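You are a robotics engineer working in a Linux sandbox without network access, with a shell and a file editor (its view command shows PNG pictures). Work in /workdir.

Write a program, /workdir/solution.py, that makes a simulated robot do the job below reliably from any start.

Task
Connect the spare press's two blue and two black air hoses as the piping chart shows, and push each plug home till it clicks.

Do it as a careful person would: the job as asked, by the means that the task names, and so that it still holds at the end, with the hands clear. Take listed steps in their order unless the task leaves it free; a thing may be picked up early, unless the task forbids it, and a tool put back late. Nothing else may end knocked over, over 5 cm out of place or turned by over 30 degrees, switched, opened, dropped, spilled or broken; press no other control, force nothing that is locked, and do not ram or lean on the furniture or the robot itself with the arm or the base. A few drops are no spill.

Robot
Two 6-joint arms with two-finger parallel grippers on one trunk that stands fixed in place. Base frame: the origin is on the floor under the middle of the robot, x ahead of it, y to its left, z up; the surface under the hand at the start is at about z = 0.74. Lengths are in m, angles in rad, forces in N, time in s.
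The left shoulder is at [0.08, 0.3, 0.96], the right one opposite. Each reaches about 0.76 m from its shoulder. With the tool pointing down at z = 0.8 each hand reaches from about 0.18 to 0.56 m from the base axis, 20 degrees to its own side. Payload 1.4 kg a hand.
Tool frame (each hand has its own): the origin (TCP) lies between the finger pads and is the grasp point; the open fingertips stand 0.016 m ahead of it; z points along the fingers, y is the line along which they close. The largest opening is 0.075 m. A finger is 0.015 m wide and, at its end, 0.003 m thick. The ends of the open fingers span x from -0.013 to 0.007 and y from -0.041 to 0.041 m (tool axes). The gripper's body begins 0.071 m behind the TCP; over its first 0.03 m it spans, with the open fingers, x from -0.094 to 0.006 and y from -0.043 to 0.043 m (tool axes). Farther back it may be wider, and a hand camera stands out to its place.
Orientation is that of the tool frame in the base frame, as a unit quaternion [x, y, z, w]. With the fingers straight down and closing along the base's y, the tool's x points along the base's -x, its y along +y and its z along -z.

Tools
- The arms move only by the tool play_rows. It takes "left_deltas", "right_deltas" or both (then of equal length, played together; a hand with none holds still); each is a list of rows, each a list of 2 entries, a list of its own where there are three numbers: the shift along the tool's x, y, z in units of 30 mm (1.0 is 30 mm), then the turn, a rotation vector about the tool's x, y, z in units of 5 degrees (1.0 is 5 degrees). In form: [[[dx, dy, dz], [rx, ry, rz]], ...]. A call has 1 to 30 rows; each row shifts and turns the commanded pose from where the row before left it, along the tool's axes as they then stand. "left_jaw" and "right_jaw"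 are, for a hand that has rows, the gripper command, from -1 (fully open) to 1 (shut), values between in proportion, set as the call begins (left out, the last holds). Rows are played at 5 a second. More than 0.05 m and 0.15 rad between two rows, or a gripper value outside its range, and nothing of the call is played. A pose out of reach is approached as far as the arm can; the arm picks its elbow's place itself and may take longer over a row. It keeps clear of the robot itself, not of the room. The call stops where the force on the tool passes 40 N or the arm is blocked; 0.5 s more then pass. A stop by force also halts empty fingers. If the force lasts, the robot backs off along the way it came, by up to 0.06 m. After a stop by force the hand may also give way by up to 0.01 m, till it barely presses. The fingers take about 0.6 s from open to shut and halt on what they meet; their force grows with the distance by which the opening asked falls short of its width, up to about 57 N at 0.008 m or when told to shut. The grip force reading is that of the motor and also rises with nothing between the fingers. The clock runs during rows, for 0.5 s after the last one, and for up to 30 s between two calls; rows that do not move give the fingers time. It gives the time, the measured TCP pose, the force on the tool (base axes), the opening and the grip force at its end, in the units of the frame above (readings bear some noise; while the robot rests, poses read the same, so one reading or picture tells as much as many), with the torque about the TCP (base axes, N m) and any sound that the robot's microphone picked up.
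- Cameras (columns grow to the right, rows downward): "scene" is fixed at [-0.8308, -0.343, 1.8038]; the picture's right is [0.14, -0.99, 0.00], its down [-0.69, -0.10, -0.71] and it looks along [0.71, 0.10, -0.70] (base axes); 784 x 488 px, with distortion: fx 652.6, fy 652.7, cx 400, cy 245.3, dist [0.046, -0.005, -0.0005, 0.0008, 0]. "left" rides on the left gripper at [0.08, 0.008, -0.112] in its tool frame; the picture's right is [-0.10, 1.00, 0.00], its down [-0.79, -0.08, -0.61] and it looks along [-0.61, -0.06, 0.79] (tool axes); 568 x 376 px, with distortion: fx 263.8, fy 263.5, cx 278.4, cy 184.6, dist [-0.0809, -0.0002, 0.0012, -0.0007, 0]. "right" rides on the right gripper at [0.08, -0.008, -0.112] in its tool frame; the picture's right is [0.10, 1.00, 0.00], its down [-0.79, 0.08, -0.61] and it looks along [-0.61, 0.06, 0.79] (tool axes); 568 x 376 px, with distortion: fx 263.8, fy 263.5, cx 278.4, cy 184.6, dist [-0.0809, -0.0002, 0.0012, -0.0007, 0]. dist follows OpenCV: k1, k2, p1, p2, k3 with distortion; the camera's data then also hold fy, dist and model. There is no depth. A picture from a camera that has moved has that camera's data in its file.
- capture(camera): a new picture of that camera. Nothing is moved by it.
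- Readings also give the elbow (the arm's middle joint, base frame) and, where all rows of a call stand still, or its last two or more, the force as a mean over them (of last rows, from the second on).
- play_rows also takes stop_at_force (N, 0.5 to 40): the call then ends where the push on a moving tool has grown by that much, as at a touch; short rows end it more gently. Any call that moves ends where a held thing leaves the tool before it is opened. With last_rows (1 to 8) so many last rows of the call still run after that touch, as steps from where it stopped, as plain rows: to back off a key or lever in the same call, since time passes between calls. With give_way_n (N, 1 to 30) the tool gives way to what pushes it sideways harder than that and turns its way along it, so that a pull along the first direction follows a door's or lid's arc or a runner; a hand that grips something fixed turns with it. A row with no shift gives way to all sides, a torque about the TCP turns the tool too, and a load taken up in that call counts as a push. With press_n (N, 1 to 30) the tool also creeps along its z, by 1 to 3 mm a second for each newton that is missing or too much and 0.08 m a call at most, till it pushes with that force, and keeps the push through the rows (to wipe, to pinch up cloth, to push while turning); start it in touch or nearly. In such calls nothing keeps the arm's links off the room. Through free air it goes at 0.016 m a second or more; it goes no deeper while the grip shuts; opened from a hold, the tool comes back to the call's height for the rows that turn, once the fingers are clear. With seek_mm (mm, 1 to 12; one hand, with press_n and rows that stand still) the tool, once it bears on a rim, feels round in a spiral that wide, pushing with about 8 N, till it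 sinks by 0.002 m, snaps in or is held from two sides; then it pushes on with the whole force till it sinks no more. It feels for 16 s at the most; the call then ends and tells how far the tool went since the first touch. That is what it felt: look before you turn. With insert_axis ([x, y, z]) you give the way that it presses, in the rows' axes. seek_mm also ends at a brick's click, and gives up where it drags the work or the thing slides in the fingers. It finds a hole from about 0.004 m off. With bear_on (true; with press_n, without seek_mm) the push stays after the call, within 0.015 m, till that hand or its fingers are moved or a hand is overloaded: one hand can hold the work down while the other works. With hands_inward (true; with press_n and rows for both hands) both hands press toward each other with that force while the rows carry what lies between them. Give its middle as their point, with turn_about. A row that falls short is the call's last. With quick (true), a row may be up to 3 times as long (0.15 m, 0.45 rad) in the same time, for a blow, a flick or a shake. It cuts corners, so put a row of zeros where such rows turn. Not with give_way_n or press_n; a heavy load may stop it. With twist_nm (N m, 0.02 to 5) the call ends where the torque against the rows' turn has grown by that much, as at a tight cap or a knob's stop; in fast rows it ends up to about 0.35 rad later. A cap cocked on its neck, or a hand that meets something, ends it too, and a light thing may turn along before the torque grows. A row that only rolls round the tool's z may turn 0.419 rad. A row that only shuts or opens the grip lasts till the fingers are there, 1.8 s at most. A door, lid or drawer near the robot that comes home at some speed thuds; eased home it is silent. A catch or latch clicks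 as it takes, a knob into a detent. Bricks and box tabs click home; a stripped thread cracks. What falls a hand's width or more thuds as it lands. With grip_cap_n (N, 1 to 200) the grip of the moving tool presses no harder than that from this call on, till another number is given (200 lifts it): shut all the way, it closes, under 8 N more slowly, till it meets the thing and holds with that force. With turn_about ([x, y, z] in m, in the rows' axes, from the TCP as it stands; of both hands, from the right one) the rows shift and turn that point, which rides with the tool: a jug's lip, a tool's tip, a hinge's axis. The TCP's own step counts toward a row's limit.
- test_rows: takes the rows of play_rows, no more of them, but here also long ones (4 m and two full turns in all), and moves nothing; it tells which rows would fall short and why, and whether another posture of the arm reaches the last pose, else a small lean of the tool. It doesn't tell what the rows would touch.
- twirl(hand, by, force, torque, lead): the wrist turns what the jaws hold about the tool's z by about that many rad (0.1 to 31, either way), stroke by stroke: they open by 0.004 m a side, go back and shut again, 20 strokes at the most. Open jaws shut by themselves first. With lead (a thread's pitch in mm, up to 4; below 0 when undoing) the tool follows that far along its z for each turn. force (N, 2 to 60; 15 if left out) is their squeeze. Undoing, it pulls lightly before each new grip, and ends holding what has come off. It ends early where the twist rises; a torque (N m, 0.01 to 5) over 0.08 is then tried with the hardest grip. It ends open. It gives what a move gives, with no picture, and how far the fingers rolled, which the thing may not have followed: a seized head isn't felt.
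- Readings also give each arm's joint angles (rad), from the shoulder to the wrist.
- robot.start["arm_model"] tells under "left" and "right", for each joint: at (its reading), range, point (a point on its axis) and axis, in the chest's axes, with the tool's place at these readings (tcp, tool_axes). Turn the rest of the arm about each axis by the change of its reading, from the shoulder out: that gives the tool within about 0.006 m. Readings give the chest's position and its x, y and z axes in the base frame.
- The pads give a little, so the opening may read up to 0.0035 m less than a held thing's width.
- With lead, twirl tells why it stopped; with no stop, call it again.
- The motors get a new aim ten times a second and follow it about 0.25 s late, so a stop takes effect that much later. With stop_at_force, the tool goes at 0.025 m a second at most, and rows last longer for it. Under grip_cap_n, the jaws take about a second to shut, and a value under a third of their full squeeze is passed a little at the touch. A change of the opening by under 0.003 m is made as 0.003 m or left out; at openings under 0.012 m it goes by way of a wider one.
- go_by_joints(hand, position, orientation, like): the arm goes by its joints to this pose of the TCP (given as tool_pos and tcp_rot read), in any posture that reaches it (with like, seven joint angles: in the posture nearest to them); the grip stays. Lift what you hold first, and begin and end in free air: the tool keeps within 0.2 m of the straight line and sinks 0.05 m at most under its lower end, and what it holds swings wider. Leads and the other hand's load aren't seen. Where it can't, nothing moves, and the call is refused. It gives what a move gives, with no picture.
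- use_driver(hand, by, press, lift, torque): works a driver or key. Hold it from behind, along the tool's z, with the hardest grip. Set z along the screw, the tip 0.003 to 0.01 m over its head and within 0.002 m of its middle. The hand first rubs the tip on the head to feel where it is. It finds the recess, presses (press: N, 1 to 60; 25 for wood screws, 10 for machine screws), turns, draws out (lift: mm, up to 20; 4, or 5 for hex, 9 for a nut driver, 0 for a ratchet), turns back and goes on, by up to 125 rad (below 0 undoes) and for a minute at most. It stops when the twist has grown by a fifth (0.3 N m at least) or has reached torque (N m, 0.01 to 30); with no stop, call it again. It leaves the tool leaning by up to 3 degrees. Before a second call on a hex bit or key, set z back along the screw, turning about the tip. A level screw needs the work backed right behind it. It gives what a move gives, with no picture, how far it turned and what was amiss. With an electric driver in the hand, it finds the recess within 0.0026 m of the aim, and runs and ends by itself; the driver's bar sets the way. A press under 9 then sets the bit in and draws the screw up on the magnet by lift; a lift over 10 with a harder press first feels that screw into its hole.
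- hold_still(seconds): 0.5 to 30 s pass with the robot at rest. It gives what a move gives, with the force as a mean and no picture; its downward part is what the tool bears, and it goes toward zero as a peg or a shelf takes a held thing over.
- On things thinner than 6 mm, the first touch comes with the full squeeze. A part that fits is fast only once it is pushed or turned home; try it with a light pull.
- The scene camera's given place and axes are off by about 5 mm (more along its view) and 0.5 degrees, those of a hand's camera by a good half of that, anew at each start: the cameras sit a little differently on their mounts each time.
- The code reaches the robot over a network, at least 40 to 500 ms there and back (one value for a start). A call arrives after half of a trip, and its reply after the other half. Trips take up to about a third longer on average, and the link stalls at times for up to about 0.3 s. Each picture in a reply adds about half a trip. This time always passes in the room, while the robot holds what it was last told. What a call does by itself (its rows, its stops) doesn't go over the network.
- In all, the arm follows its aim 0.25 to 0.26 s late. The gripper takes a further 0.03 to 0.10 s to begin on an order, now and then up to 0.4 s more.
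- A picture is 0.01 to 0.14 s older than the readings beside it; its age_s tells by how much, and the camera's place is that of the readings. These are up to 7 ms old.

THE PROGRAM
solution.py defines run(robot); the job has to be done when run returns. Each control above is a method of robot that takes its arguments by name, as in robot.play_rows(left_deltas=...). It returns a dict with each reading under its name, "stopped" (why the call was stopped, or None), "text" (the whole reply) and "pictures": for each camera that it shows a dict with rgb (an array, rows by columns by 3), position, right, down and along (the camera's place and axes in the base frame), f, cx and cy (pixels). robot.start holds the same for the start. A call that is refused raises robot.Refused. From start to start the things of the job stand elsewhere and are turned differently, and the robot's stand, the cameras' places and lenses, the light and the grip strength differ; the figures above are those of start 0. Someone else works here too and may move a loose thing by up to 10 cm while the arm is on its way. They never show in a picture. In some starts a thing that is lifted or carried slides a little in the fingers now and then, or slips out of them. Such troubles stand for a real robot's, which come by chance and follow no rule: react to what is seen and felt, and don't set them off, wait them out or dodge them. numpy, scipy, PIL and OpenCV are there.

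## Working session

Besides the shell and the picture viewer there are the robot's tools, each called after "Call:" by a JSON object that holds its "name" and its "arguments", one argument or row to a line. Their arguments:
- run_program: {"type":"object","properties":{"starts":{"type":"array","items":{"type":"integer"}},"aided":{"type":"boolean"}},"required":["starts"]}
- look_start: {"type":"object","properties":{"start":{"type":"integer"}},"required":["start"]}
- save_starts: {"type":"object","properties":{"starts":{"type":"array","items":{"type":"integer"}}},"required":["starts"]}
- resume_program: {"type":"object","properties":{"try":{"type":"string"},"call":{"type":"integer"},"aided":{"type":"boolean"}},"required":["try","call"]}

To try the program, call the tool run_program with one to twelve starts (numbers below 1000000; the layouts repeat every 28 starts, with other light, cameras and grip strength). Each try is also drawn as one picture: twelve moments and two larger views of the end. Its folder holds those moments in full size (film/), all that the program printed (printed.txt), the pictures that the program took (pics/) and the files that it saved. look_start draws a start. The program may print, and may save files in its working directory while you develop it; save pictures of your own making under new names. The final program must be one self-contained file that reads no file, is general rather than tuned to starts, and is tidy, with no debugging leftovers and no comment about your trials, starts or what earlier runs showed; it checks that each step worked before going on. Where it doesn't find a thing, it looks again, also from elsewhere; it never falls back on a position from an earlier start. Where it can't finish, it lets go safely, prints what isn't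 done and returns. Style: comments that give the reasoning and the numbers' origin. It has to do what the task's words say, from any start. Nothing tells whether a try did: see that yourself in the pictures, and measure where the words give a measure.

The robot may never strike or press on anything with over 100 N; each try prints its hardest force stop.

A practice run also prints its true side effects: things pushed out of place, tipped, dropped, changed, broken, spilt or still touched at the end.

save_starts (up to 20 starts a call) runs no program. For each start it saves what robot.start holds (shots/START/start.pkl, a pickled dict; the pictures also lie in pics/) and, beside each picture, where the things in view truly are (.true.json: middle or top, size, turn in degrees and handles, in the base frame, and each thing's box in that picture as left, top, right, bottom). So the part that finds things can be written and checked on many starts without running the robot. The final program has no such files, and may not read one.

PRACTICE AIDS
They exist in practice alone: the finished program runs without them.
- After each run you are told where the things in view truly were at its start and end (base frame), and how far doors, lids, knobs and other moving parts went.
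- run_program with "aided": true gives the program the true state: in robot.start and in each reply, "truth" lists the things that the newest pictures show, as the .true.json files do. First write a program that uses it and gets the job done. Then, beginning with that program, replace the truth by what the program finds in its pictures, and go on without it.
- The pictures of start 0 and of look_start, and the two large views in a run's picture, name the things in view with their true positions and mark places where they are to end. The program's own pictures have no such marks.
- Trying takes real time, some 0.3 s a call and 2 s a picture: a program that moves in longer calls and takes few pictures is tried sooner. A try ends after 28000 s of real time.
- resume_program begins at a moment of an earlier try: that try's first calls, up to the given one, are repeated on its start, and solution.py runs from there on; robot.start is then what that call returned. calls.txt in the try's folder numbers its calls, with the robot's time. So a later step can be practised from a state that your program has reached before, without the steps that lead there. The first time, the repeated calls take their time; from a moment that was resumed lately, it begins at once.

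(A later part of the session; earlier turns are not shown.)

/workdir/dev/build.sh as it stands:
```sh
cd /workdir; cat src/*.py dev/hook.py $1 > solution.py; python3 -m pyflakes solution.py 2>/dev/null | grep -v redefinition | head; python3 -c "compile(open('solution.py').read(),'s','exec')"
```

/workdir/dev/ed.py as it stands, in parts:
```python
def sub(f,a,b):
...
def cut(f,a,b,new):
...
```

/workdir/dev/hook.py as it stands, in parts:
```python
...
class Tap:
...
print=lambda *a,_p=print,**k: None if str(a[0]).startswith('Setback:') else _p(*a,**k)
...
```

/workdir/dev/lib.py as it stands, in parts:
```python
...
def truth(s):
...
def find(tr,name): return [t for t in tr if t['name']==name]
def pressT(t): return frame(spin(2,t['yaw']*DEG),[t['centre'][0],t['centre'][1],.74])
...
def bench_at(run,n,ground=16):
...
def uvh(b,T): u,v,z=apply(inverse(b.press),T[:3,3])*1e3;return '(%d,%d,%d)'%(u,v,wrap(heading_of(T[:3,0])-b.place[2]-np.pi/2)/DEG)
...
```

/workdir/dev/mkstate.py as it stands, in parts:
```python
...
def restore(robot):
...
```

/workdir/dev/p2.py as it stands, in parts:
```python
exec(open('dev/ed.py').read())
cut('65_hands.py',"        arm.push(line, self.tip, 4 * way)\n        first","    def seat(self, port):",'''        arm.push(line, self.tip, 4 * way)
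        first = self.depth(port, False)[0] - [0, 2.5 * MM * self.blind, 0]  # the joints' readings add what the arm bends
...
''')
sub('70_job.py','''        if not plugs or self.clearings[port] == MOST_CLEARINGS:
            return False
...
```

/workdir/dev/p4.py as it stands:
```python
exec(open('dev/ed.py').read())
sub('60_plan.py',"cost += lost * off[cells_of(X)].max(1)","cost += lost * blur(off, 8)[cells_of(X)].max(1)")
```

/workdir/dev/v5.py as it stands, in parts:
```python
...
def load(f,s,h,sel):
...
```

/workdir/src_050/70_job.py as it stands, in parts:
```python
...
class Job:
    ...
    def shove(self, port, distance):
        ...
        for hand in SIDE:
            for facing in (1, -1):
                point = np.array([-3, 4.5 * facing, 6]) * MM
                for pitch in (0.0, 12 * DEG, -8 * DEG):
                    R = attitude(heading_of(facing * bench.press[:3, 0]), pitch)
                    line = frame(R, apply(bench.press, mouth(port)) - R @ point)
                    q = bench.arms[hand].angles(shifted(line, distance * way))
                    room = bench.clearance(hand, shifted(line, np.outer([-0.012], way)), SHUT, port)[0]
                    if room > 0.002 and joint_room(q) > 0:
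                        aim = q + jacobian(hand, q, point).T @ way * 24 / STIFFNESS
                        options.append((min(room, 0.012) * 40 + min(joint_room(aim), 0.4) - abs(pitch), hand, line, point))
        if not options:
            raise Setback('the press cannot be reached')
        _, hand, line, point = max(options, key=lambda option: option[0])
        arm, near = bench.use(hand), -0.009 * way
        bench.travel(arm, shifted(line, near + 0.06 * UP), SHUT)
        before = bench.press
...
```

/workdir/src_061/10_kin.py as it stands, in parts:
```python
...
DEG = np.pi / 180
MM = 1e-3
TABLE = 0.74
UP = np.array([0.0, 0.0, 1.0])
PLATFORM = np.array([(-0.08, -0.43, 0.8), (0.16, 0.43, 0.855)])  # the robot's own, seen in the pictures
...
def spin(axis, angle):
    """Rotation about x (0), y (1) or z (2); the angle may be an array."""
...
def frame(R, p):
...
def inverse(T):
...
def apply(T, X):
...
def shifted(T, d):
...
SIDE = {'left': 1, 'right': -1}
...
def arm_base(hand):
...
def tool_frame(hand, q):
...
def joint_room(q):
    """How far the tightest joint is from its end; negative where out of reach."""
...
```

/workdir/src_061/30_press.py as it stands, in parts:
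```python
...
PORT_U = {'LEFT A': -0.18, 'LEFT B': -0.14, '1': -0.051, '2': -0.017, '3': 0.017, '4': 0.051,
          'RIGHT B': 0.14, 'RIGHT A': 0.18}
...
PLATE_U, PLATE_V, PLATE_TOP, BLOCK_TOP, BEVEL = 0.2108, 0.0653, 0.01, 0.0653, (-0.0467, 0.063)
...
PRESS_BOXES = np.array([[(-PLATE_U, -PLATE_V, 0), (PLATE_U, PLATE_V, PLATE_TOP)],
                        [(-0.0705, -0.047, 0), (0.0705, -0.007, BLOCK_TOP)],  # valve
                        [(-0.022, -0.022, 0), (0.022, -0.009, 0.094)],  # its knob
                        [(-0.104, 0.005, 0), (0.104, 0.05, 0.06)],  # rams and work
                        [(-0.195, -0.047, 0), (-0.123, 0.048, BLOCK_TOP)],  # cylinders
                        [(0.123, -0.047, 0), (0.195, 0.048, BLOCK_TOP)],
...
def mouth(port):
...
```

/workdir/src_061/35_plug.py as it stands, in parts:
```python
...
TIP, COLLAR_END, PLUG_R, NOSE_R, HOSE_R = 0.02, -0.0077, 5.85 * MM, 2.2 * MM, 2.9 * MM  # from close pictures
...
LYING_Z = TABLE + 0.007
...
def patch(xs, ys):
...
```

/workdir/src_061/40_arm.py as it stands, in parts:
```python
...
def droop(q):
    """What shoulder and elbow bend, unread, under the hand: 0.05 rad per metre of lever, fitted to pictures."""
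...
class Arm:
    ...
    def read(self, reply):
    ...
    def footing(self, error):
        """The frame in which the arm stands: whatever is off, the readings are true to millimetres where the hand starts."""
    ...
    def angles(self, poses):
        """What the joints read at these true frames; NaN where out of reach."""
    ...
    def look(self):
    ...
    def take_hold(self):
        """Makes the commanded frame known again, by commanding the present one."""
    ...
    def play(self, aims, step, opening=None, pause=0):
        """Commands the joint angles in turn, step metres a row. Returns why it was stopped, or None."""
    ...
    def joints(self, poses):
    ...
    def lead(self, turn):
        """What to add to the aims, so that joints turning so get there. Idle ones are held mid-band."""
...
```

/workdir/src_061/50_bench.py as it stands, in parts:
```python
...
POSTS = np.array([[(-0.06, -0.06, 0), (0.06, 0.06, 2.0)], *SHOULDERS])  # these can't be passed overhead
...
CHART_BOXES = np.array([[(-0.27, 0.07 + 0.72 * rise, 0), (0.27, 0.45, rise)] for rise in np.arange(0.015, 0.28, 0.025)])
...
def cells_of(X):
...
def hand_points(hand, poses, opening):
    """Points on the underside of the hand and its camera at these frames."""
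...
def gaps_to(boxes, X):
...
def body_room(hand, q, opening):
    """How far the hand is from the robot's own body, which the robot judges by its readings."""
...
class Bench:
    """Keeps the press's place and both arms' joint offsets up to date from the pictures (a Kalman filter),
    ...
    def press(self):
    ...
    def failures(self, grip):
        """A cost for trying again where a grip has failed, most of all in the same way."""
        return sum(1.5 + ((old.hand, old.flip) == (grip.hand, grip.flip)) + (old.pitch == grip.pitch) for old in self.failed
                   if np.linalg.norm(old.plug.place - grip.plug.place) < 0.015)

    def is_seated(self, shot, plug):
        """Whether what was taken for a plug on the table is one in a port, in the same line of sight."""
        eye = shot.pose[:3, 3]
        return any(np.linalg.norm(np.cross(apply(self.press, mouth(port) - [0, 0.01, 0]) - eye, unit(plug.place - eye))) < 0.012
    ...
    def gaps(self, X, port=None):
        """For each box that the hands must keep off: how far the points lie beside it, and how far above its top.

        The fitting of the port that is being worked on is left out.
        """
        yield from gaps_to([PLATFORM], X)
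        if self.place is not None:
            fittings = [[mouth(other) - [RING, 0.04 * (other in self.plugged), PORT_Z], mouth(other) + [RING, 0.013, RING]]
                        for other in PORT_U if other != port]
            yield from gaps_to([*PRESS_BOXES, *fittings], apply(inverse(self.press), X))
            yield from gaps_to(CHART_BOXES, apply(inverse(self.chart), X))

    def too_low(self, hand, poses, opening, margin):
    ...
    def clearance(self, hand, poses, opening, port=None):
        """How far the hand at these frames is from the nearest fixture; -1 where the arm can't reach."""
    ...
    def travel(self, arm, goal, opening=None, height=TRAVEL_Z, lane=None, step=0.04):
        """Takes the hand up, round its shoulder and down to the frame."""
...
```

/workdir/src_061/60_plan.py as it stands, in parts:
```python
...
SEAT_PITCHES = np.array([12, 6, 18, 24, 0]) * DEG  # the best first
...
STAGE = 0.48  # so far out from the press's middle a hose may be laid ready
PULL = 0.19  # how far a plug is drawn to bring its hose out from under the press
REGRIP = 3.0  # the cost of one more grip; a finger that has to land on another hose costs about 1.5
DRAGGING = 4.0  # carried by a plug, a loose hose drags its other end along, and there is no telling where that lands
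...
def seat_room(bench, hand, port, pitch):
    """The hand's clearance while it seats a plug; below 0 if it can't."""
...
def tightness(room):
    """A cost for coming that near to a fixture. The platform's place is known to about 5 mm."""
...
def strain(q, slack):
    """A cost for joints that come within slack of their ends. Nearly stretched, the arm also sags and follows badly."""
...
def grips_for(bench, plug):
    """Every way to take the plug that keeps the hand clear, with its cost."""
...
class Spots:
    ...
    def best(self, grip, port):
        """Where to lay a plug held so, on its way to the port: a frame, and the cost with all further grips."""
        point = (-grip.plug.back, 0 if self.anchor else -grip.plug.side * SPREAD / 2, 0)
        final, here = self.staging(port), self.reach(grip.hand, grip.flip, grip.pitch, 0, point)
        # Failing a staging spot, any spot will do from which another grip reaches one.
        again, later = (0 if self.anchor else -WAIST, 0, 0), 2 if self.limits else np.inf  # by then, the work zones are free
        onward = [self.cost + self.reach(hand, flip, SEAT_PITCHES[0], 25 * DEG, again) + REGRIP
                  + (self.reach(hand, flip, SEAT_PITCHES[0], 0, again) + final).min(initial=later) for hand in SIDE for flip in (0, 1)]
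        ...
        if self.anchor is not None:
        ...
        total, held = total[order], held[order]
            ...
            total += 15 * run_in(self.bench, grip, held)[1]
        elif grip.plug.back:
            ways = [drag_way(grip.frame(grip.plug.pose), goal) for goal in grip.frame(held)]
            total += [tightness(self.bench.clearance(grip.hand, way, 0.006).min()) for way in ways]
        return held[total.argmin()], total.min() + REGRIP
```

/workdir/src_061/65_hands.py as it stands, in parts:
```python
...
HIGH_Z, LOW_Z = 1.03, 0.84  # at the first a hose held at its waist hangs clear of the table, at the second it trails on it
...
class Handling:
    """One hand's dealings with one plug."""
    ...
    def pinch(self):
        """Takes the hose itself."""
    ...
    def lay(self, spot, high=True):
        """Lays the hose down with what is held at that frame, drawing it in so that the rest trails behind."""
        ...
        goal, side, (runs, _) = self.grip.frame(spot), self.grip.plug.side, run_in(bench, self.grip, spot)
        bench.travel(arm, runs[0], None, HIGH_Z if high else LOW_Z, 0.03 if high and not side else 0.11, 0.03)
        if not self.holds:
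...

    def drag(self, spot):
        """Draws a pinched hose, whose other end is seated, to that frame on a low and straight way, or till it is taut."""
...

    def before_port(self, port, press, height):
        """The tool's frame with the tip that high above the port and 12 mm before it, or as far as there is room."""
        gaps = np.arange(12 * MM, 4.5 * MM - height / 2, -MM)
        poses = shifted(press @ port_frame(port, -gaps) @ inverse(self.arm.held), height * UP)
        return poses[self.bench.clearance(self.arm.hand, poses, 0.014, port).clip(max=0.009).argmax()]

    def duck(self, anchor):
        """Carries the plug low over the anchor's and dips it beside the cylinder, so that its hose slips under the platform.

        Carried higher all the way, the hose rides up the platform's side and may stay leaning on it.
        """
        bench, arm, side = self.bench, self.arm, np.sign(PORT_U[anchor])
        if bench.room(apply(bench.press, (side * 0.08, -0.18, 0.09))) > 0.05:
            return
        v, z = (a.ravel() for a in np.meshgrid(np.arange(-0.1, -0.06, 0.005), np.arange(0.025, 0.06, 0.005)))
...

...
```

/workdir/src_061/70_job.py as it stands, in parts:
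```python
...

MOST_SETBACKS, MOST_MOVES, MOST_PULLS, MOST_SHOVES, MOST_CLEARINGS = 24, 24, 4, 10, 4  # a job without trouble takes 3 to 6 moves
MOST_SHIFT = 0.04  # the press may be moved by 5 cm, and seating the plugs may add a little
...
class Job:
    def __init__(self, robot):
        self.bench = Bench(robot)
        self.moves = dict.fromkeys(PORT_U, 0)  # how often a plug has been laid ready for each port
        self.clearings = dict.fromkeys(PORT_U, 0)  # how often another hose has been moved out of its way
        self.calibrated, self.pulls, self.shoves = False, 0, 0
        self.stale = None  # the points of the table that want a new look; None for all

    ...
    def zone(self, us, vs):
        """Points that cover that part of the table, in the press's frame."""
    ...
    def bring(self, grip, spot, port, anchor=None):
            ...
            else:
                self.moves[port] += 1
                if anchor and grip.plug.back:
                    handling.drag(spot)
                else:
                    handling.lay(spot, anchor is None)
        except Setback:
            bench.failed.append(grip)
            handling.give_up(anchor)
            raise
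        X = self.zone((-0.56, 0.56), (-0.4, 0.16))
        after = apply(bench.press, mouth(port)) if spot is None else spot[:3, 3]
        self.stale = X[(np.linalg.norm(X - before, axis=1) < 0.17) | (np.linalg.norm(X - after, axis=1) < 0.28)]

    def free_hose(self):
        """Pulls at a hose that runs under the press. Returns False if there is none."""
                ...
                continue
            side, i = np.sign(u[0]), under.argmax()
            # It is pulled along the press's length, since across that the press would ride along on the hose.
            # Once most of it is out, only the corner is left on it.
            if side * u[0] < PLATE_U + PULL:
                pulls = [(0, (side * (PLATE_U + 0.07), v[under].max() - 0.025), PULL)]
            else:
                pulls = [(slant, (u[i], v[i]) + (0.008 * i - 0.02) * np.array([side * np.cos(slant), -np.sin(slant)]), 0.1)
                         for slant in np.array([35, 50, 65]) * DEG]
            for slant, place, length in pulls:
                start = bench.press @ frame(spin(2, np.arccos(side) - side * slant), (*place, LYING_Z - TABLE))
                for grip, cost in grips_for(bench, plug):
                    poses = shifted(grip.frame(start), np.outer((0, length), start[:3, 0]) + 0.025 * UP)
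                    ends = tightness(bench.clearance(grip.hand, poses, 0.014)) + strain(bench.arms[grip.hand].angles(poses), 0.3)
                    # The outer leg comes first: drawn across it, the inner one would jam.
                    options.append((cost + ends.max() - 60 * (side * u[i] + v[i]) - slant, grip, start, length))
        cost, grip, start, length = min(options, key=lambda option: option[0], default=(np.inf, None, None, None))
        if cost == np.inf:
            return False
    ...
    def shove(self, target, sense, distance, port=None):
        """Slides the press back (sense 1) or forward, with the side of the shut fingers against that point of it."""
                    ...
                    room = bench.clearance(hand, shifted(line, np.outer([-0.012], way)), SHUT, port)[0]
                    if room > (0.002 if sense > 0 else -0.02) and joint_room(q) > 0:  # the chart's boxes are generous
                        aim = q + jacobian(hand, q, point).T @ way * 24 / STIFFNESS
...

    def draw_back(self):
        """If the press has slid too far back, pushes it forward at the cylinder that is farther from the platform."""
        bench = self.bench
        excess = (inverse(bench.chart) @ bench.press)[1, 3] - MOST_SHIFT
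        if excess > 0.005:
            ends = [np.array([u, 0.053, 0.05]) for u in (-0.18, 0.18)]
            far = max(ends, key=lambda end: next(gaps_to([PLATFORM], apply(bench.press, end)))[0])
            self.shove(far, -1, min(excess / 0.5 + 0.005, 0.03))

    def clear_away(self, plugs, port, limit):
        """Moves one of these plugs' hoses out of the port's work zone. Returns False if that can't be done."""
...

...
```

```bash
cd /workdir; sed -n 147,185p runs/061_start72/log.txt | grep -v "out of reach" | cut -c1-200; grep -E "shoved|room wanted" runs/061_start72/log.txt | cut -c1-200 | head; cat > dev/d2.py <<'E'
exec(open('/workdir/dev/lib.py').read())
run=sys.argv[1];M=pickle.load(open(f'/workdir/runs/{run}/moves.pkl','rb'))
job,b=bench_at(run,int(sys.argv[2]),0);a=b.arms['right']
print('error',a.error)
def parts(q):
    P=hand_points('right',tool_frame('right',q),.014)
    g=[np.linalg.norm(P-arm_base('right'),axis=-1)-.069]+[np.maximum(*x) for x in gaps_to([PLATFORM,*POSTS],P)]
    g=np.array(g);i,j=np.unravel_index(g.argmin(),g.shape);return '%5.1f box %d pt %d'%(g.min()*1e3,i,j),(P[j]*1e3).round()
for m in M:
    if int(sys.argv[2])-4<=m['n']<=int(sys.argv[3]):
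        print(m['n'],m['by'],m['r'],'aim',*parts(m['aims'][-1]),'q1',*parts(m['q1']),'goal',None if m['goals'] is None else parts(m['goals'][-1])[0])
print([round(1e3*max(seat_room(b,h,p,SEAT_PITCHES[1]) for h in SIDE)) for p in PORT_U])
E
python3 dev/d2.py 061_start72 665 670;python3 dev/d2.py 061_start72 767 790
```

```text
[759] seat 4
[763]   duck (97,-65,0) z 782 blu[-291 -250  744]^747 blu[  90 -147  779]^787 bla[ 153 -152  821]^873 bla[ -58 -164  771]^785
[766]   tip [ 1.4 11.2 55.2] [0. 2.]   true [ 2.4  8.9 56.9] dir [3. 3.] press [ 303. -458.]
[767]   tip [ 0.6  7.4 26.5] [-0.  2.]   true [ 2.4  8.9 56.9] dir [3. 3.] press [ 303. -458.]
[770]   tip [2.4 3.2 7.7] [-0.  2.]   true [-33.    8.8   0.9] dir [7. 3.] press [ 303. -458.]
[782]   tip [-0.1  3.5  3.3] [0. 2.]   true [-33.    8.8   0.9] dir [7. 3.] press [ 303. -458.]
[792]   tip [0.5 2.7 1.5] [0. 2.]   true [-33.    8.8   0.9] dir [7. 3.] press [ 303. -458.]
[800]   tip [-0.1  2.5  1. ] [0. 1.]   true [-33.    8.8   0.9] dir [7. 3.] press [ 303. -458.]
[818]   fed [0.5 3.8 0.1]
[819]   tip [-0.6  7.3  0.4] [0. 0.]   true [-33.    8.8   0.9] dir [7. 3.] press [ 303. -458.]
[820]   tip [-1.4 12.1  1.1] [-0.  2.]   true [-33.    8.8   0.9] dir [7. 3.] press [ 303. -458.]
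[820]   tip [-1.4 12.1  1.1] [-0.  2.]   true [-33.    8.8   0.9] dir [7. 3.] press [ 303. -458.]
[821]   tip [-1.7 13.   0.6] [-0.  1.]   true [-33.    8.8   0.9] dir [7. 3.] press [ 303. -458.]
[822]    > ['heard: snap']
[822]   pushes 4:7.3/0^0.0 11:12.1/1^0.0 15:13.0/0^-1.2 16:17.2/0^-1.4
[843] scan u(-279,-127,-20)0.3 u(-226,-157,-30)0.0
[843] choose LEFT A () of 2 ('(-226,-157,-30)', 0.0) None
[45] room wanted (0.012, 0.048)
[72] shoved RIGHT A 0.03 F 23.3206 moved [ 7.8  0.6 21.7] err [-0.8  0.9] room [13, 13, 13, 13, 10, -3, 7, 13]
[72] room wanted (0.012, 0.048)
[96] shoved LEFT A 0.0188 F 19.2877 moved [ 4.2 -0.  32.5] err [-0.5 -1.1] room [13, 13, 13, 13, 13, 6, 3, 13]
[96] room wanted (0.012, 0.048)
[163] room wanted (0.012, 0.048)
[274] room wanted (0.018000000000000002, 0.048)
[321] room wanted (0.018000000000000002, 0.048)
[386] room wanted (0.018000000000000002, 0.048)
[449] room wanted (0.018000000000000002, 0.048)
error [-0.0142 -0.0124  0.0107  0.0114 -0.0235  0.0532  0.     -0.     -0.0017  0.0198]
662 follow None aim  25.2 box 0 pt 116 [  95. -387.  953.] q1  23.8 box 0 pt 116 [  93. -386.  951.] goal  23.2 box 0 pt 116
663 follow None aim   7.7 box 0 pt 116 [ 123. -344.  961.] q1  15.8 box 0 pt 116 [ 126. -353.  957.] goal   9.8 box 0 pt 116
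665 follow None aim  10.5 box 0 pt 116 [ 118. -345.  929.] q1  17.4 box 3 pt 116 [ 123. -352.  928.] goal   9.7 box 0 pt 116
666 follow the arm fell short aim   1.1 box 1 pt 10 [ 160. -431.  834.] q1  16.2 box 3 pt 116 [ 122. -351.  922.] goal  10.6 box 3 pt 116
668 follow the arm fell short aim   1.1 box 1 pt 10 [ 160. -431.  834.] q1  18.6 box 3 pt 116 [ 124. -353.  908.] goal  10.6 box 3 pt 116
670 relax None aim  17.3 box 3 pt 116 [ 123. -350.  910.] q1  19.6 box 3 pt 116 [ 125. -353.  908.] goal None
[13, 13, 13, 13, 13, 11, 8, 13]
error [-0.0137 -0.0134  0.0067  0.0161 -0.0234  0.0549  0.     -0.     -0.0017  0.0199]
764 follow None aim  33.5 box 0 pt 116 [ 101. -393.  951.] q1  32.2 box 0 pt 116 [ 101. -391.  945.] goal  31.8 box 0 pt 116
765 follow None aim   6.6 box 0 pt 116 [ 122. -343.  954.] q1  15.9 box 0 pt 116 [ 126. -352.  950.] goal   9.7 box 0 pt 116
767 follow None aim   8.2 box 3 pt 114 [ 107. -356.  921.] q1  16.1 box 3 pt 116 [ 122. -349.  919.] goal   9.7 box 3 pt 114
768 follow the arm fell short aim   2.3 box 1 pt 9 [ 162. -431.  827.] q1  14.0 box 3 pt 116 [ 120. -347.  913.] goal  10.4 box 3 pt 114
770 follow the arm fell short aim   2.3 box 1 pt 9 [ 162. -431.  827.] q1  13.2 box 3 pt 116 [ 119. -347.  902.] goal  10.4 box 3 pt 114
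772 follow the arm fell short aim   1.4 box 1 pt 10 [ 160. -431.  833.] q1  13.6 box 3 pt 116 [ 120. -347.  898.] goal  10.4 box 3 pt 114
774 follow the arm fell short aim   1.4 box 1 pt 10 [ 160. -431.  833.] q1  13.8 box 3 pt 116 [ 120. -347.  897.] goal  10.4 box 3 pt 114
776 follow the arm fell short aim  -0.4 box 1 pt 10 [ 160. -427.  834.] q1  13.8 box 3 pt 116 [ 120. -346.  897.] goal  10.4 box 3 pt 114
778 follow the arm fell short aim  -0.4 box 1 pt 10 [ 160. -427.  834.] q1  13.8 box 3 pt 116 [ 120. -347.  897.] goal  10.4 box 3 pt 114
780 follow the arm fell short aim  -1.3 box 1 pt 10 [ 158. -429.  834.] q1  14.3 box 3 pt 116 [ 120. -346.  897.] goal  10.4 box 3 pt 114
782 follow the arm fell short aim  -1.3 box 1 pt 10 [ 158. -429.  834.] q1  14.2 box 3 pt 116 [ 120. -346.  897.] goal  10.4 box 3 pt 114
784 follow the arm fell short aim   2.5 box 1 pt 10 [ 161. -432.  835.] q1  13.2 box 3 pt 116 [ 119. -346.  897.] goal  11.3 box 3 pt 114
786 follow the arm fell short aim   2.5 box 1 pt 10 [ 161. -432.  835.] q1  13.4 box 3 pt 116 [ 119. -346.  897.] goal  11.3 box 3 pt 114
788 follow the arm fell short aim   0.8 box 1 pt 9 [ 161. -430.  829.] q1  13.7 box 3 pt 116 [ 120. -347.  896.] goal  11.3 box 3 pt 114
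790 follow the arm fell short aim   0.8 box 1 pt 9 [ 161. -430.  829.] q1  13.8 box 3 pt 116 [ 120. -347.  896.] goal  11.3 box 3 pt 114
[13, 13, 13, 13, 13, 11, 7, 13]
```

```bash
cd /workdir; cat > dev/d3.py <<'E'
exec(open('/workdir/dev/lib.py').read())
import os
for s in range(28):
    if not os.path.exists(f'shots/{s}'): continue
    tr=truth(s);P=find(tr,'spare press');C=find(tr,'piping chart')
    if not P or not C: print(s,'?');continue
    P=pressT(P[0]);c=C[0];T=frame(spin(2,c['yaw']*DEG),[*c['centre'][:2],.74]);w,d,_=c['size']
    X=apply(inverse(P)@T,[(-w/2,-d/2,0),(w/2,-d/2,0)])*1e3
    corner=apply(inverse(P),[(.16,-.43,0),(.16,.43,0)])[:,:2]*1e3
    print(s,X[:,:2].round().ravel(),corner.round().ravel())
E
python3 dev/d3.py; for r in runs/059_* runs/06[01]_*; do echo $r $(grep shoved $r/log.txt | tail -1 | sed 's/.*moved//') n=$(grep -c shoved $r/log.txt); done | grep -v "n=0"
```

```text
0 [-122.  155.  294.   97.] [ 129. -118. -592. -586.]
1 [-191.  166.  222.   86.] [ 439. -779.  -79.  -92.]
2 [-190.  120.  229.   91.] [ 410. -379. -449. -334.]
3 [-164.  127.  255.   97.] [ 117.  -95. -542. -648.]
4 ?
5 [-179.  200.  227.   91.] [ 139. -101. -539. -631.]
6 ?
7 ?
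8 ?
9 [-170.  112.  246.  171.] [ 663. -599.  -24.  -81.]
10 ?
11 [-149.   95.  262.  183.] [ 676. -596.  -20.  -91.]
12 [-213.  107.  207.  100.] [ 123. -106. -495. -704.]
13 [-173.  143.  245.  179.] [ 605. -641.  -44.  -77.]
14 [-201.  154.  216.  110.] [  67.  -94. -601. -635.]
15 ?
16 [-271.  130.  149.  115.] [  91.  -77. -462. -736.]
17 [-184.  102.  232.  161.] [ 652. -628.  -34. -111.]
18 [-266.  108.  151.  159.] [  82.  -87. -505. -716.]
19 ?
20 [-173.  203.  233.   94.] [  60.  -94. -661. -563.]
21 [-165.   98.  246.  185.] [ 699. -571.  -14.  -90.]
22 [-206.  145.  211.   94.] [  83. -100. -576. -653.]
23 ?
24 ?
25 [-193.  175.  221.  102.] [  87.  -85. -562. -649.]
26 [-191.  140.  225.   81.] [ 505. -763.  -48. -104.]
27 [-211.   81.  205.  140.] [ 134.  -88. -383. -774.]
runs/059_start11 [ 0.3 2.2 40.4] err [-2.5 -0. ] room [13, 13, 3, 6, 10, 13, 13, 13] n=4
runs/059_start56 [ 4.7 1.1 17.5] err [-1.4 1.7] room [13, 13, 13, 13, 13, 13, 13, 13] n=1
runs/059_start57 [-2.6 1.5 44.2] err [4.9 6.6] room [13, 13, 13, 13, 13, 13, 13, 13] n=3
runs/059_start59 [ 7.7 1. 25.4] err [1.2 3.3] room [13, 13, 13, 13, 13, 11, 13, 13] n=2
runs/059_start74 [ 9.6 6.5 38.6] err [ 5.9 -1.9] room [13, 13, 13, 13, 13, 13, 13, 13] n=1
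runs/061_start102 [11.5 -2. 38.2] err [ 8.1 14.1] room [13, 13, 13, 13, 13, 13, 13, 13] n=1
runs/061_start70 [ 3.4 -0.7 39.7] err [2.9 2.6] room [13, 13, 13, 13, 13, 13, 13, 13] n=3
runs/061_start72 [ 4.7 -0.3 34.9] err [-0.8 -0.7] room [13, 13, 13, 13, 13, 9, 7, 13] n=3
runs/061_start76 [-4.3 -1.3 47.6] err [ 0.9 -1.4] room [13, 13, 13, 13, 13, 13, 13, 13] n=3
runs/061_start77 [ 3.8 2.5 38.9] err [ 1.6 -1.4] room [13, 13, 4, 8, 12, 13, 13, 13] n=3
runs/061_start83 [ 6.8 5.6 39.7] err [-5.1 5.2] room [13, 13, 13, 13, 13, 13, 12, 13] n=4
runs/061_start85 [-4.6 0.7 40.8] err [-10.3 20. ] room [13, 13, 5, 11, 13, 13, 13, 13] n=4
runs/061_start93 [ 1.2 5.7 42.6] err [ 4.1 -6.2] room [13, 13, 2, 4, 9, 13, 13, 13] n=4
```

```bash
cd /workdir; grep -m1 -n "pushes" runs/061_start76/log.txt; python3 dev/maps.py 061_start76:35,89,170; for r in runs/05[6-9]_* runs/06[01]_*; do grep -q PULL $r/log.txt && { echo $r; grep -A2 PULL $r/log.txt | grep -E "PULL|pushes" | sed -E 's/\/-?[0-9]+B?\^-?0.0//g' | cut -c1-330; }; done
```

```text
5:[71]   pushes 4:30.0/16^0.0 4:57.8/17^0.0 4:87.4/21^0.0 4:114.4/19^0.0 4:130.2/13^0.0 4:136.6/8^0.0 5:141.4/5^0.0 6:145.8/5^0.0 7:150.0/5^0.0 8:156.9/7^0.0 9:166.7/7^0.0 9:176.2/6^0.0 9:186.4/7^0.0 9:193.8/5^0.0
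runs/058_start74
[54] lay (280,39,-90) PULL 0.19
[81]   pushes 4:27.2 4:49.0 4:60.6 4:64.1 5:65.8 7:67.6 9:69.0 10:71.0 12:73.4 13:75.5 15:79.5 16:85.1 17:92.0 18:100.8 18:110.8 18:120.8 18:128.7 18:136.9 19:147.9 19:156.5 19:163.9 19:170.2 20:177.1 21:183.3 21:187.6 23:192.5
runs/059_start74
[47] lay (280,39,-90) PULL 0.19
[74]   pushes 4:29.8 4:51.9 4:62.9 4:65.9 5:68.1 7:69.6 9:70.8 10:72.4 12:75.2 14:79.2 15:83.2 16:88.0 17:95.9 17:103.1 18:113.0 18:121.9 18:131.5 18:141.6 18:152.6 18:159.7 19:163.7 20:168.3 21:177.9 21:185.7 21:188.1 23:192.8
runs/061_start102
[70] lay (280,39,-89) PULL 0.19
[97]   pushes 4:27.3 4:43.9 4:50.2 5:52.6 6:54.7 8:56.7 9:59.2 11:61.2 13:63.5 14:66.9 15:72.0 16:79.6 17:88.5 17:98.5 17:107.5 17:119.2 17:130.0 17:136.0 18:144.2 18:152.2 18:157.0 19:161.1 21:166.3 22:169.6 23:175.4 24:181.2
runs/061_start76
[56] lay (280,26,-89) PULL 0.19
[71]   pushes 4:30.0 4:57.8 4:87.4 4:114.4 4:130.2 4:136.6 5:141.4 6:145.8 7:150.0 8:156.9 9:166.7 9:176.2 9:186.4 9:193.8
[133] lay (278,-59,-90) PULL 0.19
[146]   pushes 4:24.6 4:39.3 4:46.0 5:48.9 6:52.9 7:56.0 9:59.2 10:61.7 12:66.9 12:146.9 4:181.4 4:213.0
runs/061_start80
[66] lay (280,-76,-89) PULL 0.19
[90]   pushes 4:18.9 4:36.8 4:54.7 4:71.9 4:89.0 4:106.0 4:122.1 4:135.0 4:142.3 5:146.3 6:149.0 7:151.8 9:153.9 10:156.1 12:159.4 13:161.9 15:166.2 16:168.4 17:170.3 19:174.3 20:175.8 22:184.5 22:263.6
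```

View /tmp/a.png

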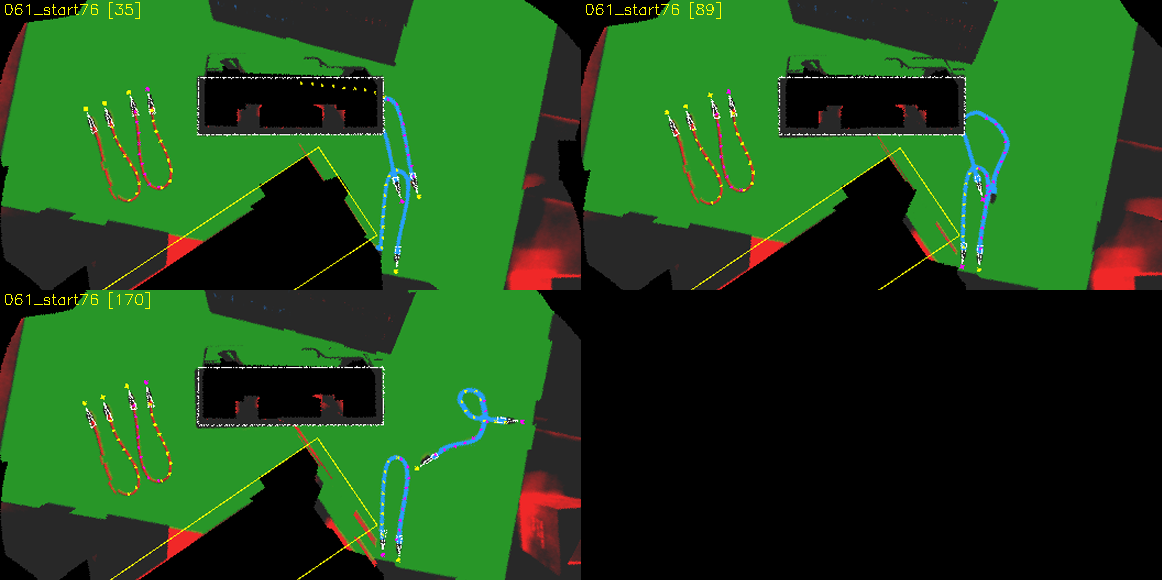

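```bash
cd /workdir; cat > /tmp/e.py <<'E'
exec(open('/workdir/dev/ed.py').read())
# longer pull, and the inner leg only along itself
sub('60_plan.py',"PULL = 0.19  # how far a plug is drawn to bring its hose out from under the press\n",
 "PULLS = (0.19, 0.22, 0.25)  # how far a plug is drawn to bring its hose out from under the press: as far as the arm can\n")
cut('70_job.py',"            side, i = np.sign(u[0]), under.argmax()","        cost, grip, start, length = min(options",
'''            side, i = np.sign(u[0]), under.argmax()
            behind = bench.press @ frame(np.eye(3), (side * (PLATE_U + 0.012), v[i], 0))
            inner = bench.ground[plug.colour][cells_of(apply(behind, patch((0,), range(25, 130, 2))))].max() > 0.3
            # It is pulled along the press's length, since across that the press would ride along on the hose.
            # Once most of it is out, only the corner is left on it. The inner leg would curl round the outer one.
            if side * u[0] < PLATE_U + PULLS[0] and not inner:
                pulls = [(0, (side * (PLATE_U + 0.07), v[under].max() - 0.025), length) for length in PULLS]
            else:
                pulls = [(slant, (u[i], v[i]) + (0.008 * i - 0.02) * np.array([side * np.cos(slant), -np.sin(slant)]), 0.1)
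                         for slant in np.array([35, 50, 65]) * DEG]
            for slant, place, length in pulls:
                start = bench.press @ frame(spin(2, np.arccos(side) - side * slant), (*place, LYING_Z - TABLE))
                for grip, cost in grips_for(bench, plug):
                    poses = shifted(grip.frame(start), np.outer((0, length), start[:3, 0]) + 0.025 * UP)
                    ends = tightness(bench.clearance(grip.hand, poses, 0.014)) + strain(bench.arms[grip.hand].angles(poses), 0.3)
                    options.append((cost + ends.max() - 60 * (side * u[i] + v[i]) - slant - 25 * length, grip, start, length))
''')
# failed pinches
sub('50_bench.py','''        """A cost for trying again where a grip has failed, most of all in the same way."""
        return sum(1.5 + ((old.hand, old.flip) == (grip.hand, grip.flip)) + (old.pitch == grip.pitch) for old in self.failed
                   if np.linalg.norm(old.plug.place - grip.plug.place) < 0.015)
''','''        """A cost for trying again where a grip has failed, most of all in the same way.

        A hose that could not be pinched may stand off the table for some way.
        """
        return sum(1.5 + ((old.hand, old.flip) == (grip.hand, grip.flip)) + (old.pitch == grip.pitch) for old in self.failed
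                   if np.linalg.norm(old.plug.place - grip.plug.place) < (0.06 if old.plug.back and grip.plug.back else 0.015))
''')
sub('70_job.py','''        try:
            if grip.plug.back:
                handling.pinch()''','''        self.moves[port] += spot is not None
        try:
            if grip.plug.back:
                handling.pinch()''')
sub('70_job.py','''            else:
                self.moves[port] += 1
                if anchor and grip.plug.back:
                    handling.drag(spot)
                else:
                    handling.lay(spot, anchor is None)
''','''            elif anchor and grip.plug.back:
                handling.drag(spot)
            else:
                handling.lay(spot, anchor is None)
''')
sub('70_job.py','''            raise
        X = self.zone((-0.56, 0.56), (-0.4, 0.16))
        after =''','''            raise
        bench.failed = [old for old in bench.failed if old.plug.colour != grip.plug.colour]
        X = self.zone((-0.56, 0.56), (-0.4, 0.16))
        after =''')
sub('70_job.py',"= 24, 24, 4, 10, 4 ","= 24, 36, 4, 10, 4 ")
sub('70_job.py',"# how often a plug has been laid ready for each port","# how often a plug was to be laid ready for each port")
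# the chart is behind the press, wherever that is
sub('50_bench.py','''            yield from gaps_to([*PRESS_BOXES, *fittings], apply(inverse(self.press), X))
            yield from gaps_to(CHART_BOXES, apply(inverse(self.chart), X))
''','''            now, at_first = apply(inverse(self.press), X), apply(inverse(self.chart), X)
            yield from gaps_to([*PRESS_BOXES, *fittings], now)
            at_first[..., 1] = np.minimum(at_first[..., 1], now[..., 1])  # the chart is behind the press wherever that has slid
            yield from gaps_to(CHART_BOXES, at_first)
''')
sub('70_job.py',"if room > (0.002 if sense > 0 else -0.02) and joint_room(q) > 0:  # the chart's boxes are generous","if room > 0.002 and joint_room(q) > 0:")
cut('70_job.py',"    def draw_back(self):","    def clear_away",'''    def draw_back(self):
        """While the press stands too far back, pushes it forward at the cylinder that is farther from the platform."""
        bench = self.bench
        while (excess := (inverse(bench.chart) @ bench.press)[1, 3] - MOST_SHIFT) > 0.004 and self.returns < MOST_RETURNS:
            ends = [np.array([u, 0.053, 0.05]) for u in (-0.18, 0.18)]
            ends.sort(key=lambda end: -next(gaps_to([PLATFORM], apply(bench.press, end)))[0])
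            self.returns += 1
            self.shove(ends[self.returns == MOST_RETURNS], -1, min(excess / 0.5 + 0.005, 0.03))

''')
sub('70_job.py',"MOST_SETBACKS, MOST_MOVES, MOST_PULLS, MOST_SHOVES, MOST_CLEARINGS = 24, 36, 4, 10, 4  # a job without trouble takes 3 to 6 moves",
 "MOST_SETBACKS, MOST_MOVES = 24, 36  # a job without trouble takes 3 to 6 moves\nMOST_PULLS, MOST_SHOVES, MOST_RETURNS, MOST_CLEARINGS = 4, 10, 3, 4")
sub('70_job.py',"self.calibrated, self.pulls, self.shoves = False, 0, 0","self.calibrated, self.pulls, self.shoves, self.returns = False, 0, 0, 0")
# nose down where the platform is close; low run-in for low carries
cut('65_hands.py',"    def before_port(","    def duck(",'''    def before_port(self, port, press, height):
        """The tool's frame with the tip that high above the port and 12 mm before it, or as far as there is room.

        Within 18 mm of the robot's body the arm stays short of its goal. Nose down, the hand leans less far back.
        """
        arm = self.arm
        gaps, nods = (a.ravel() for a in np.meshgrid(np.arange(12 * MM, 4.5 * MM - height / 2, -MM), np.array([0, 3, 6]) * DEG))
        tips = frame(spin(2, np.pi / 2) @ spin(1, nods), mouth(port) + np.outer(gaps, (0, -1, 0)) + height * UP)
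        poses = press @ tips @ frame(np.eye(3), (-TIP, 0, 0)) @ inverse(arm.held)
        got = gaps + np.nan_to_num(body_room(arm.hand, arm.angles(poses), 0.014) - 0.018).clip(max=0)
        room = self.bench.clearance(arm.hand, poses, 0.014, port).clip(max=0.009)
        return poses[np.argmax(3 * room + got.clip(max=0.005) + 0.1 * gaps - 0.025 * nods)]

''')
sub('65_hands.py','''        bench.travel(arm, runs[0], None, HIGH_Z if high else LOW_Z,''','''        runs = runs if high else runs[2:]  # lifted, a trailing hose may catch on the platform
        bench.travel(arm, runs[0], None, HIGH_Z if high else LOW_Z,''')
E
python3 /tmp/e.py; grep -n "PULL\b" src/*.py; python3 dev/d1.py 061_start77 904 | grep "0.18, 0.053" | grep left
cat > dev/d4.py <<'E'
exec(open('/workdir/dev/lib.py').read())
for spec in sys.argv[1:]:
    run,n,port,hand=spec.split(':');job,b=bench_at(run,int(n),0);a=b.arms[hand]
    H=Handling.__new__(Handling);H.bench,H.arm=b,a
    for h in (.05,.037,.025,.012,0):
        P=H.before_port(port,b.press,h);T=inverse(b.press)@P@a.held
        print(run,port,h,((apply(T,(TIP,0,0))-mouth(port))*1e3).round(1),'nod',round(np.arcsin(T[2,0])/DEG),'room',(b.clearance(hand,P[None],.014,port)*1e3).round(1),'body',round(body_room(hand,a.angles(P),.014)*1e3,1))
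E
python3 dev/d4.py 061_start72:665:4:right 061_start72:767:4:right
cat > dev/d5.py <<'E'
exec(open('/workdir/dev/lib.py').read())
class Stop(Exception): pass
def fake(s,*a): 
    print('  take',uvh(b,s.grip.plug.pose),s.grip.hand,s.grip.flip)
def fake2(s,start,length): print('  pull',uvh(b,start),length);raise Stop
Handling.take=fake;Handling.draw_out=fake2;Bench.use=lambda s,h:s.arms[h]
for spec in sys.argv[1:]:
    run,n=spec.split(':');job,b=bench_at(run,int(n));print(spec)
    try: print(job.free_hose())
    except Stop: pass
E
grep -m2 scan runs/061_start102/log.txt runs/061_start80/log.txt runs/059_start74/log.txt| cut -c1-60
```

```text
(-0.18, 0.053, 0.05) left 1 [(11, 0.11), (11, 0.01), (12, 0.17)]
(-0.18, 0.053, 0.05) left -1 [(11, 0.74), (11, 0.89), (12, 0.63)]
(0.18, 0.053, 0.05) left 1 [(11, 0.75), (11, 0.89), (12, 0.64)]
(0.18, 0.053, 0.05) left -1 [(11, 0.09), (-1000, -0.01), (12, 0.14)]
061_start72 4 0.05 [  0. -12.  50.] nod -3 room [12.4] body 12.4
061_start72 4 0.037 [  0. -12.  37.] nod -3 room [12.5] body 12.5
061_start72 4 0.025 [  0. -12.  25.] nod 0 room [10.2] body 10.2
061_start72 4 0.012 [  0. -12.  12.] nod 0 room [10.1] body 12.4
061_start72 4 0 [  0. -12.  -0.] nod 0 room [9.9] body 12.1
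061_start72 4 0.05 [  0. -12.  50.] nod -6 room [9.8] body 9.8
061_start72 4 0.037 [  0. -12.  37.] nod -6 room [10.] body 10.0
061_start72 4 0.025 [  0. -12.  25.] nod -6 room [11.8] body 12.0
061_start72 4 0.012 [  0. -10.  12.] nod -3 room [9.3] body 11.9
061_start72 4 0 [  0. -12.  -0.] nod -6 room [10.6] body 12.5
runs/061_start102/log.txt:[36] scan u(373,-222,-160)0.0 u(33
runs/061_start102/log.txt:[116] scan u(369,-234,-161)0.2 u(3
runs/061_start80/log.txt:[44] scan u(344,-330,159)0.4 u(278,
runs/061_start80/log.txt:[114] scan u(302,-321,162)0.3 u(343
runs/059_start74/log.txt:[31] scan u(380,-226,-159)0.1 u(342
runs/059_start74/log.txt:[90] scan u(345,-236,-159)0.3 u(372
```

```bash
cd /workdir; cat > dev/d6.py <<'E'
exec(open('/workdir/dev/lib.py').read())
run=sys.argv[1];M=pickle.load(open(f'/workdir/runs/{run}/moves.pkl','rb'))
job,b=bench_at(run,int(sys.argv[2]),0);a=b.arms['right'];R=b.press[:3,:3]
for m in M:
    if int(sys.argv[2])-8<=m['n']<=int(sys.argv[3]) and m['goals'] is not None:
        f=lambda q:tool_frame('right',q)[:3,3]
        print(m['n'],m['r'] and 'S','q1',m['q1'].round(2),'aim-q1',((m['aims'][-1]-m['q1'])*1e3).round(),'goal-q1',((m['goals'][-1]-m['q1'])*1e3).round(),((f(m['goals'][-1])-f(m['q1']))@R*1e3).round(),'aim-goal',((f(m['aims'][-1])-f(m['goals'][-1]))@R*1e3).round())
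E
python3 dev/d6.py 061_start72 665 668;python3 dev/d6.py 061_start72 767 776; python3 dev/d5.py 061_start76:35 061_start76:89 061_start102:36 061_start102:116 061_start80:44 059_start74:31 059_start74:90
```

```text
657 None q1 [-1.84  0.37  2.01  0.62  0.01  0.04] aim-q1 [ 10.  -1. -16.  10.  -1.  -0.] goal-q1 [ -1.  -6. -10.  12.   1.  -1.] [1. 1. 4.] aim-goal [ 0.  4. -0.]
658 None q1 [-0.98  0.05  2.43  0.59  0.02  0.18] aim-q1 [ 18.  -5.   8. -20.  -3.  -2.] goal-q1 [  2.   8.  -0.  -1.  -2. -25.] [-1. -1. -1.] aim-goal [-2.  4.  0.]
659 None q1 [-0.97  0.05  2.44  0.58  0.01  0.16] aim-q1 [ 15.  27. -11.  -3.  -9. -25.] goal-q1 [-2.  4. -3.  6.  2. -4.] [-0. -1. -0.] aim-goal [-2.  3. -3.]
660 None q1 [-0.98  0.1   2.47  0.52  0.01  0.15] aim-q1 [ 11.  30.   1. -19.   0.  -4.] goal-q1 [ 1.  5. -7.  0.  2. -0.] [-0.  2.  0.] aim-goal [-2. -2. -6.]
662 None q1 [-0.97 -0.    2.4   0.68  0.01  0.15] aim-q1 [  7.  11. -12.   9.  -1.  -7.] goal-q1 [-4.  1. -3. 12.  1.  2.] [ 0. -2.  1.] aim-goal [-2.  3. -0.]
663 None q1 [-0.77 -0.07  2.41  0.69  0.   -0.05] aim-q1 [ 12.  11.  13.  40.   3. -22.] goal-q1 [-3. 18.  9. 25.  8.  2.] [ -0. -12.  -4.] aim-goal [-3. -4.  1.]
665 None q1 [-0.78 -0.01  2.49  0.55  0.01 -0.04] aim-q1 [ 6. 38. 14. 25. -5. -7.] goal-q1 [-3.  9.  4. 44. -3. -3.] [  1. -14.  -1.] aim-goal [-1. -3. -7.]
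666 S q1 [-0.78  0.01  2.5   0.52  0.01 -0.04] aim-q1 [  4. 101.  55. -52.  -5.  -3.] goal-q1 [ -4.  66.  42. -63.  -3.  -2.] [  2. -12. -19.] aim-goal [ -1. -14.  -7.]
668 S q1 [-0.78  0.07  2.52  0.45  0.01 -0.04] aim-q1 [ 5. 43. 40. 23. -5. -6.] goal-q1 [-3.  8. 27. 11. -3. -5.] [  1. -15.  -5.] aim-goal [ -1. -14.  -7.]
760 None q1 [-1.81  0.45  1.91  0.76 -0.   -0.02] aim-q1 [ 1. -1. -8. 11. -1. -2.] goal-q1 [ 1. -3. -3.  9. -0. -1.] [-1. -0.  2.] aim-goal [1. 1. 1.]
761 None q1 [-0.98  0.07  2.42  0.54  0.02  0.12] aim-q1 [  7. -16.   4.  -6.   8.  13.] goal-q1 [ 3.  3. -3.  9.  1.  3.] [-1. -1.  0.] aim-goal [-1.  4.  2.]
762 None q1 [-0.98  0.17  2.47  0.42  0.02  0.13] aim-q1 [  1.  13.   1. -18.   4.   6.] goal-q1 [  3. -10.  -4.  -9.   4.  -2.] [-0.  6.  2.] aim-goal [ 0. -4. -5.]
764 None q1 [-0.97  0.02  2.38  0.64  0.02  0.12] aim-q1 [ -4.  -9. -19.  26.   2.   6.] goal-q1 [ -5.  -9. -11.  23.   2.   5.] [ 1. -1.  4.] aim-goal [0. 2. 2.]
765 None q1 [-0.78 -0.09  2.44  0.65  0.   -0.07] aim-q1 [ 13.  -8.  16.  36.  -4. -15.] goal-q1 [ 7.  9. 14. 17.  4. -4.] [ -2. -10.  -4.] aim-goal [-0. -4.  3.]
767 None q1 [-0.78 -0.03  2.53  0.49  0.   -0.06] aim-q1 [-1.  8. 23. 25.  7. -1.] goal-q1 [-2. -8. 11. 40.  6. -5.] [ -1. -13.  -0.] aim-goal [-0. -3. -5.]
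768 S q1 [-0.78 -0.02  2.55  0.46 -0.   -0.06] aim-q1 [ -5.  79.  55. -57.  10.   5.] goal-q1 [ -3.  68.  35. -69.   8.  -2.] [ -1.  -9. -19.] aim-goal [  1. -13.  -4.]
770 S q1 [-0.78  0.02  2.57  0.4  -0.01 -0.06] aim-q1 [-3. 38. 33.  5. 17.  2.] goal-q1 [-1. 28. 13. -7. 15. -5.] [-2. -8. -7.] aim-goal [  1. -13.  -4.]
772 S q1 [-0.78  0.04  2.58  0.38 -0.   -0.06] aim-q1 [ -4.  24.  25.  28.  19. -15.] goal-q1 [ 0. 14.  5. 15. 11. -1.] [-2. -8. -3.] aim-goal [ -1. -13.  -4.]
774 S q1 [-0.79  0.04  2.58  0.37  0.   -0.06] aim-q1 [  0.  21.  26.  30.  13. -15.] goal-q1 [ 4. 11.  6. 17.  5. -2.] [-1. -9. -3.] aim-goal [ -1. -13.  -4.]
776 S q1 [-0.78  0.04  2.58  0.37  0.   -0.06] aim-q1 [  9.  20.  25.  49.  12. -17.] goal-q1 [-2. 10.  5. 18.  4. -3.] [-0. -8. -2.] aim-goal [ -3. -18.  -4.]
061_start76:35
  take (281,-171,-165) right 0
  pull (280,26,-90) 0.22
061_start76:89
  take (243,-178,-164) right 0
  pull (248,-134,-154) 0.1
061_start102:36
  take (263,-125,-143) right 0
  pull (280,38,-90) 0.22
061_start102:116
False
061_start80:44
  take (278,-236,-170) right 1
  pull (280,-76,-90) 0.22
059_start74:31
  take (266,-124,-144) right 0
  pull (280,39,-90) 0.25
059_start74:90
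False
```

```bash
cd /workdir; python3 dev/mkstate.py 061_start72:665 >/dev/null; cat dev/state.py | cut -c1-300 | tail -22; cat > dev/x12.py <<'E'
def run(robot):
    robot=Tap(robot);j,H=restore(robot);b=j.bench;a=b.arms['right']
    print(robot.start['right_force'],robot.start['right_ft_torque'])
    l=b.arms['left']
    p=robot.capture(camera='scene')['pictures']['scene'];cv2.imwrite('s0.png',p['rgb'][:,:,::-1])
    a.look()
    for t in NOW['truth']:
        if 'hose' in t['name'] and 'plug' not in t['name']: print(t['name'],(apply(inverse(b.press),t['centre'])*1e3).round(),t['top_z'])
    for k in range(2):
        a.take_hold();print('q',a.q,body_room('right',a.q,.014))
    q0=a.q.copy()
    # try to go back along -v in small steps, with fresh lag
    for dv in (0,-4,-8,-12,0,6,0):
        goal=shifted(a.footing(a.error)@tool_frame('right',q0+droop(q0)+a.error[:6]),dv*MM*b.press[:3,1])
        q=a.joints([goal]);r=a.play(q+a.lead(q[0]-a.q),.012)
        print(dv,r,((q[0]-a.q)*1e3).round(),((goal-a.pose)[:3,3]@b.press[:3,:3]*1e3).round(1),round(body_room('right',a.q,.014)*1e3,1),a.force)
E
sh dev/build.sh "dev/state.py dev/x12.py"
```

```text
STATES={'061_start72:665': {'hand': 'right', 'q': [-0.7699950695148781, -0.0709137095220395, 2.409582980006261, 0.6896748939605571, 0.0018128997147644386, -0.053996433317319986], 'place': [0.30405560574803214, -0.4593987687310387, -2.379631791077271], 'chart': [0.2799979029413112, -0.431806549940932
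def restore(robot):
    st=dict(robot.start);pics={}
    for h in SIDE: r=robot.capture(camera=h);st.update(r);pics[h]=r['pictures'][h]
    st['pictures']=pics;robot.start=st;j=Job(robot);b=j.bench
    key=min(STATES,key=lambda k:np.abs(b.arms[STATES[k]['hand']].q-STATES[k]['q']).max());S=STATES[key];print(key)
    for h,a in b.arms.items():
        for k,v in S['arms'][h].items(): setattr(a,k,np.array(v))
        a.look()
    b.place=np.array(S['chart']);b.chart=b.home=b.press;b.place=np.array(S['place']);b.plugged=set(S['plugged']);b.spread*=0.02;j.calibrated=True
    arm=b.arms[S['hand']];H=None
    if S['held'] is not None:
        arm.held=np.array(S['held']);H=Handling.__new__(Handling);H.bench,H.arm,H.bias=b,arm,np.eye(4)
    return j,H
```

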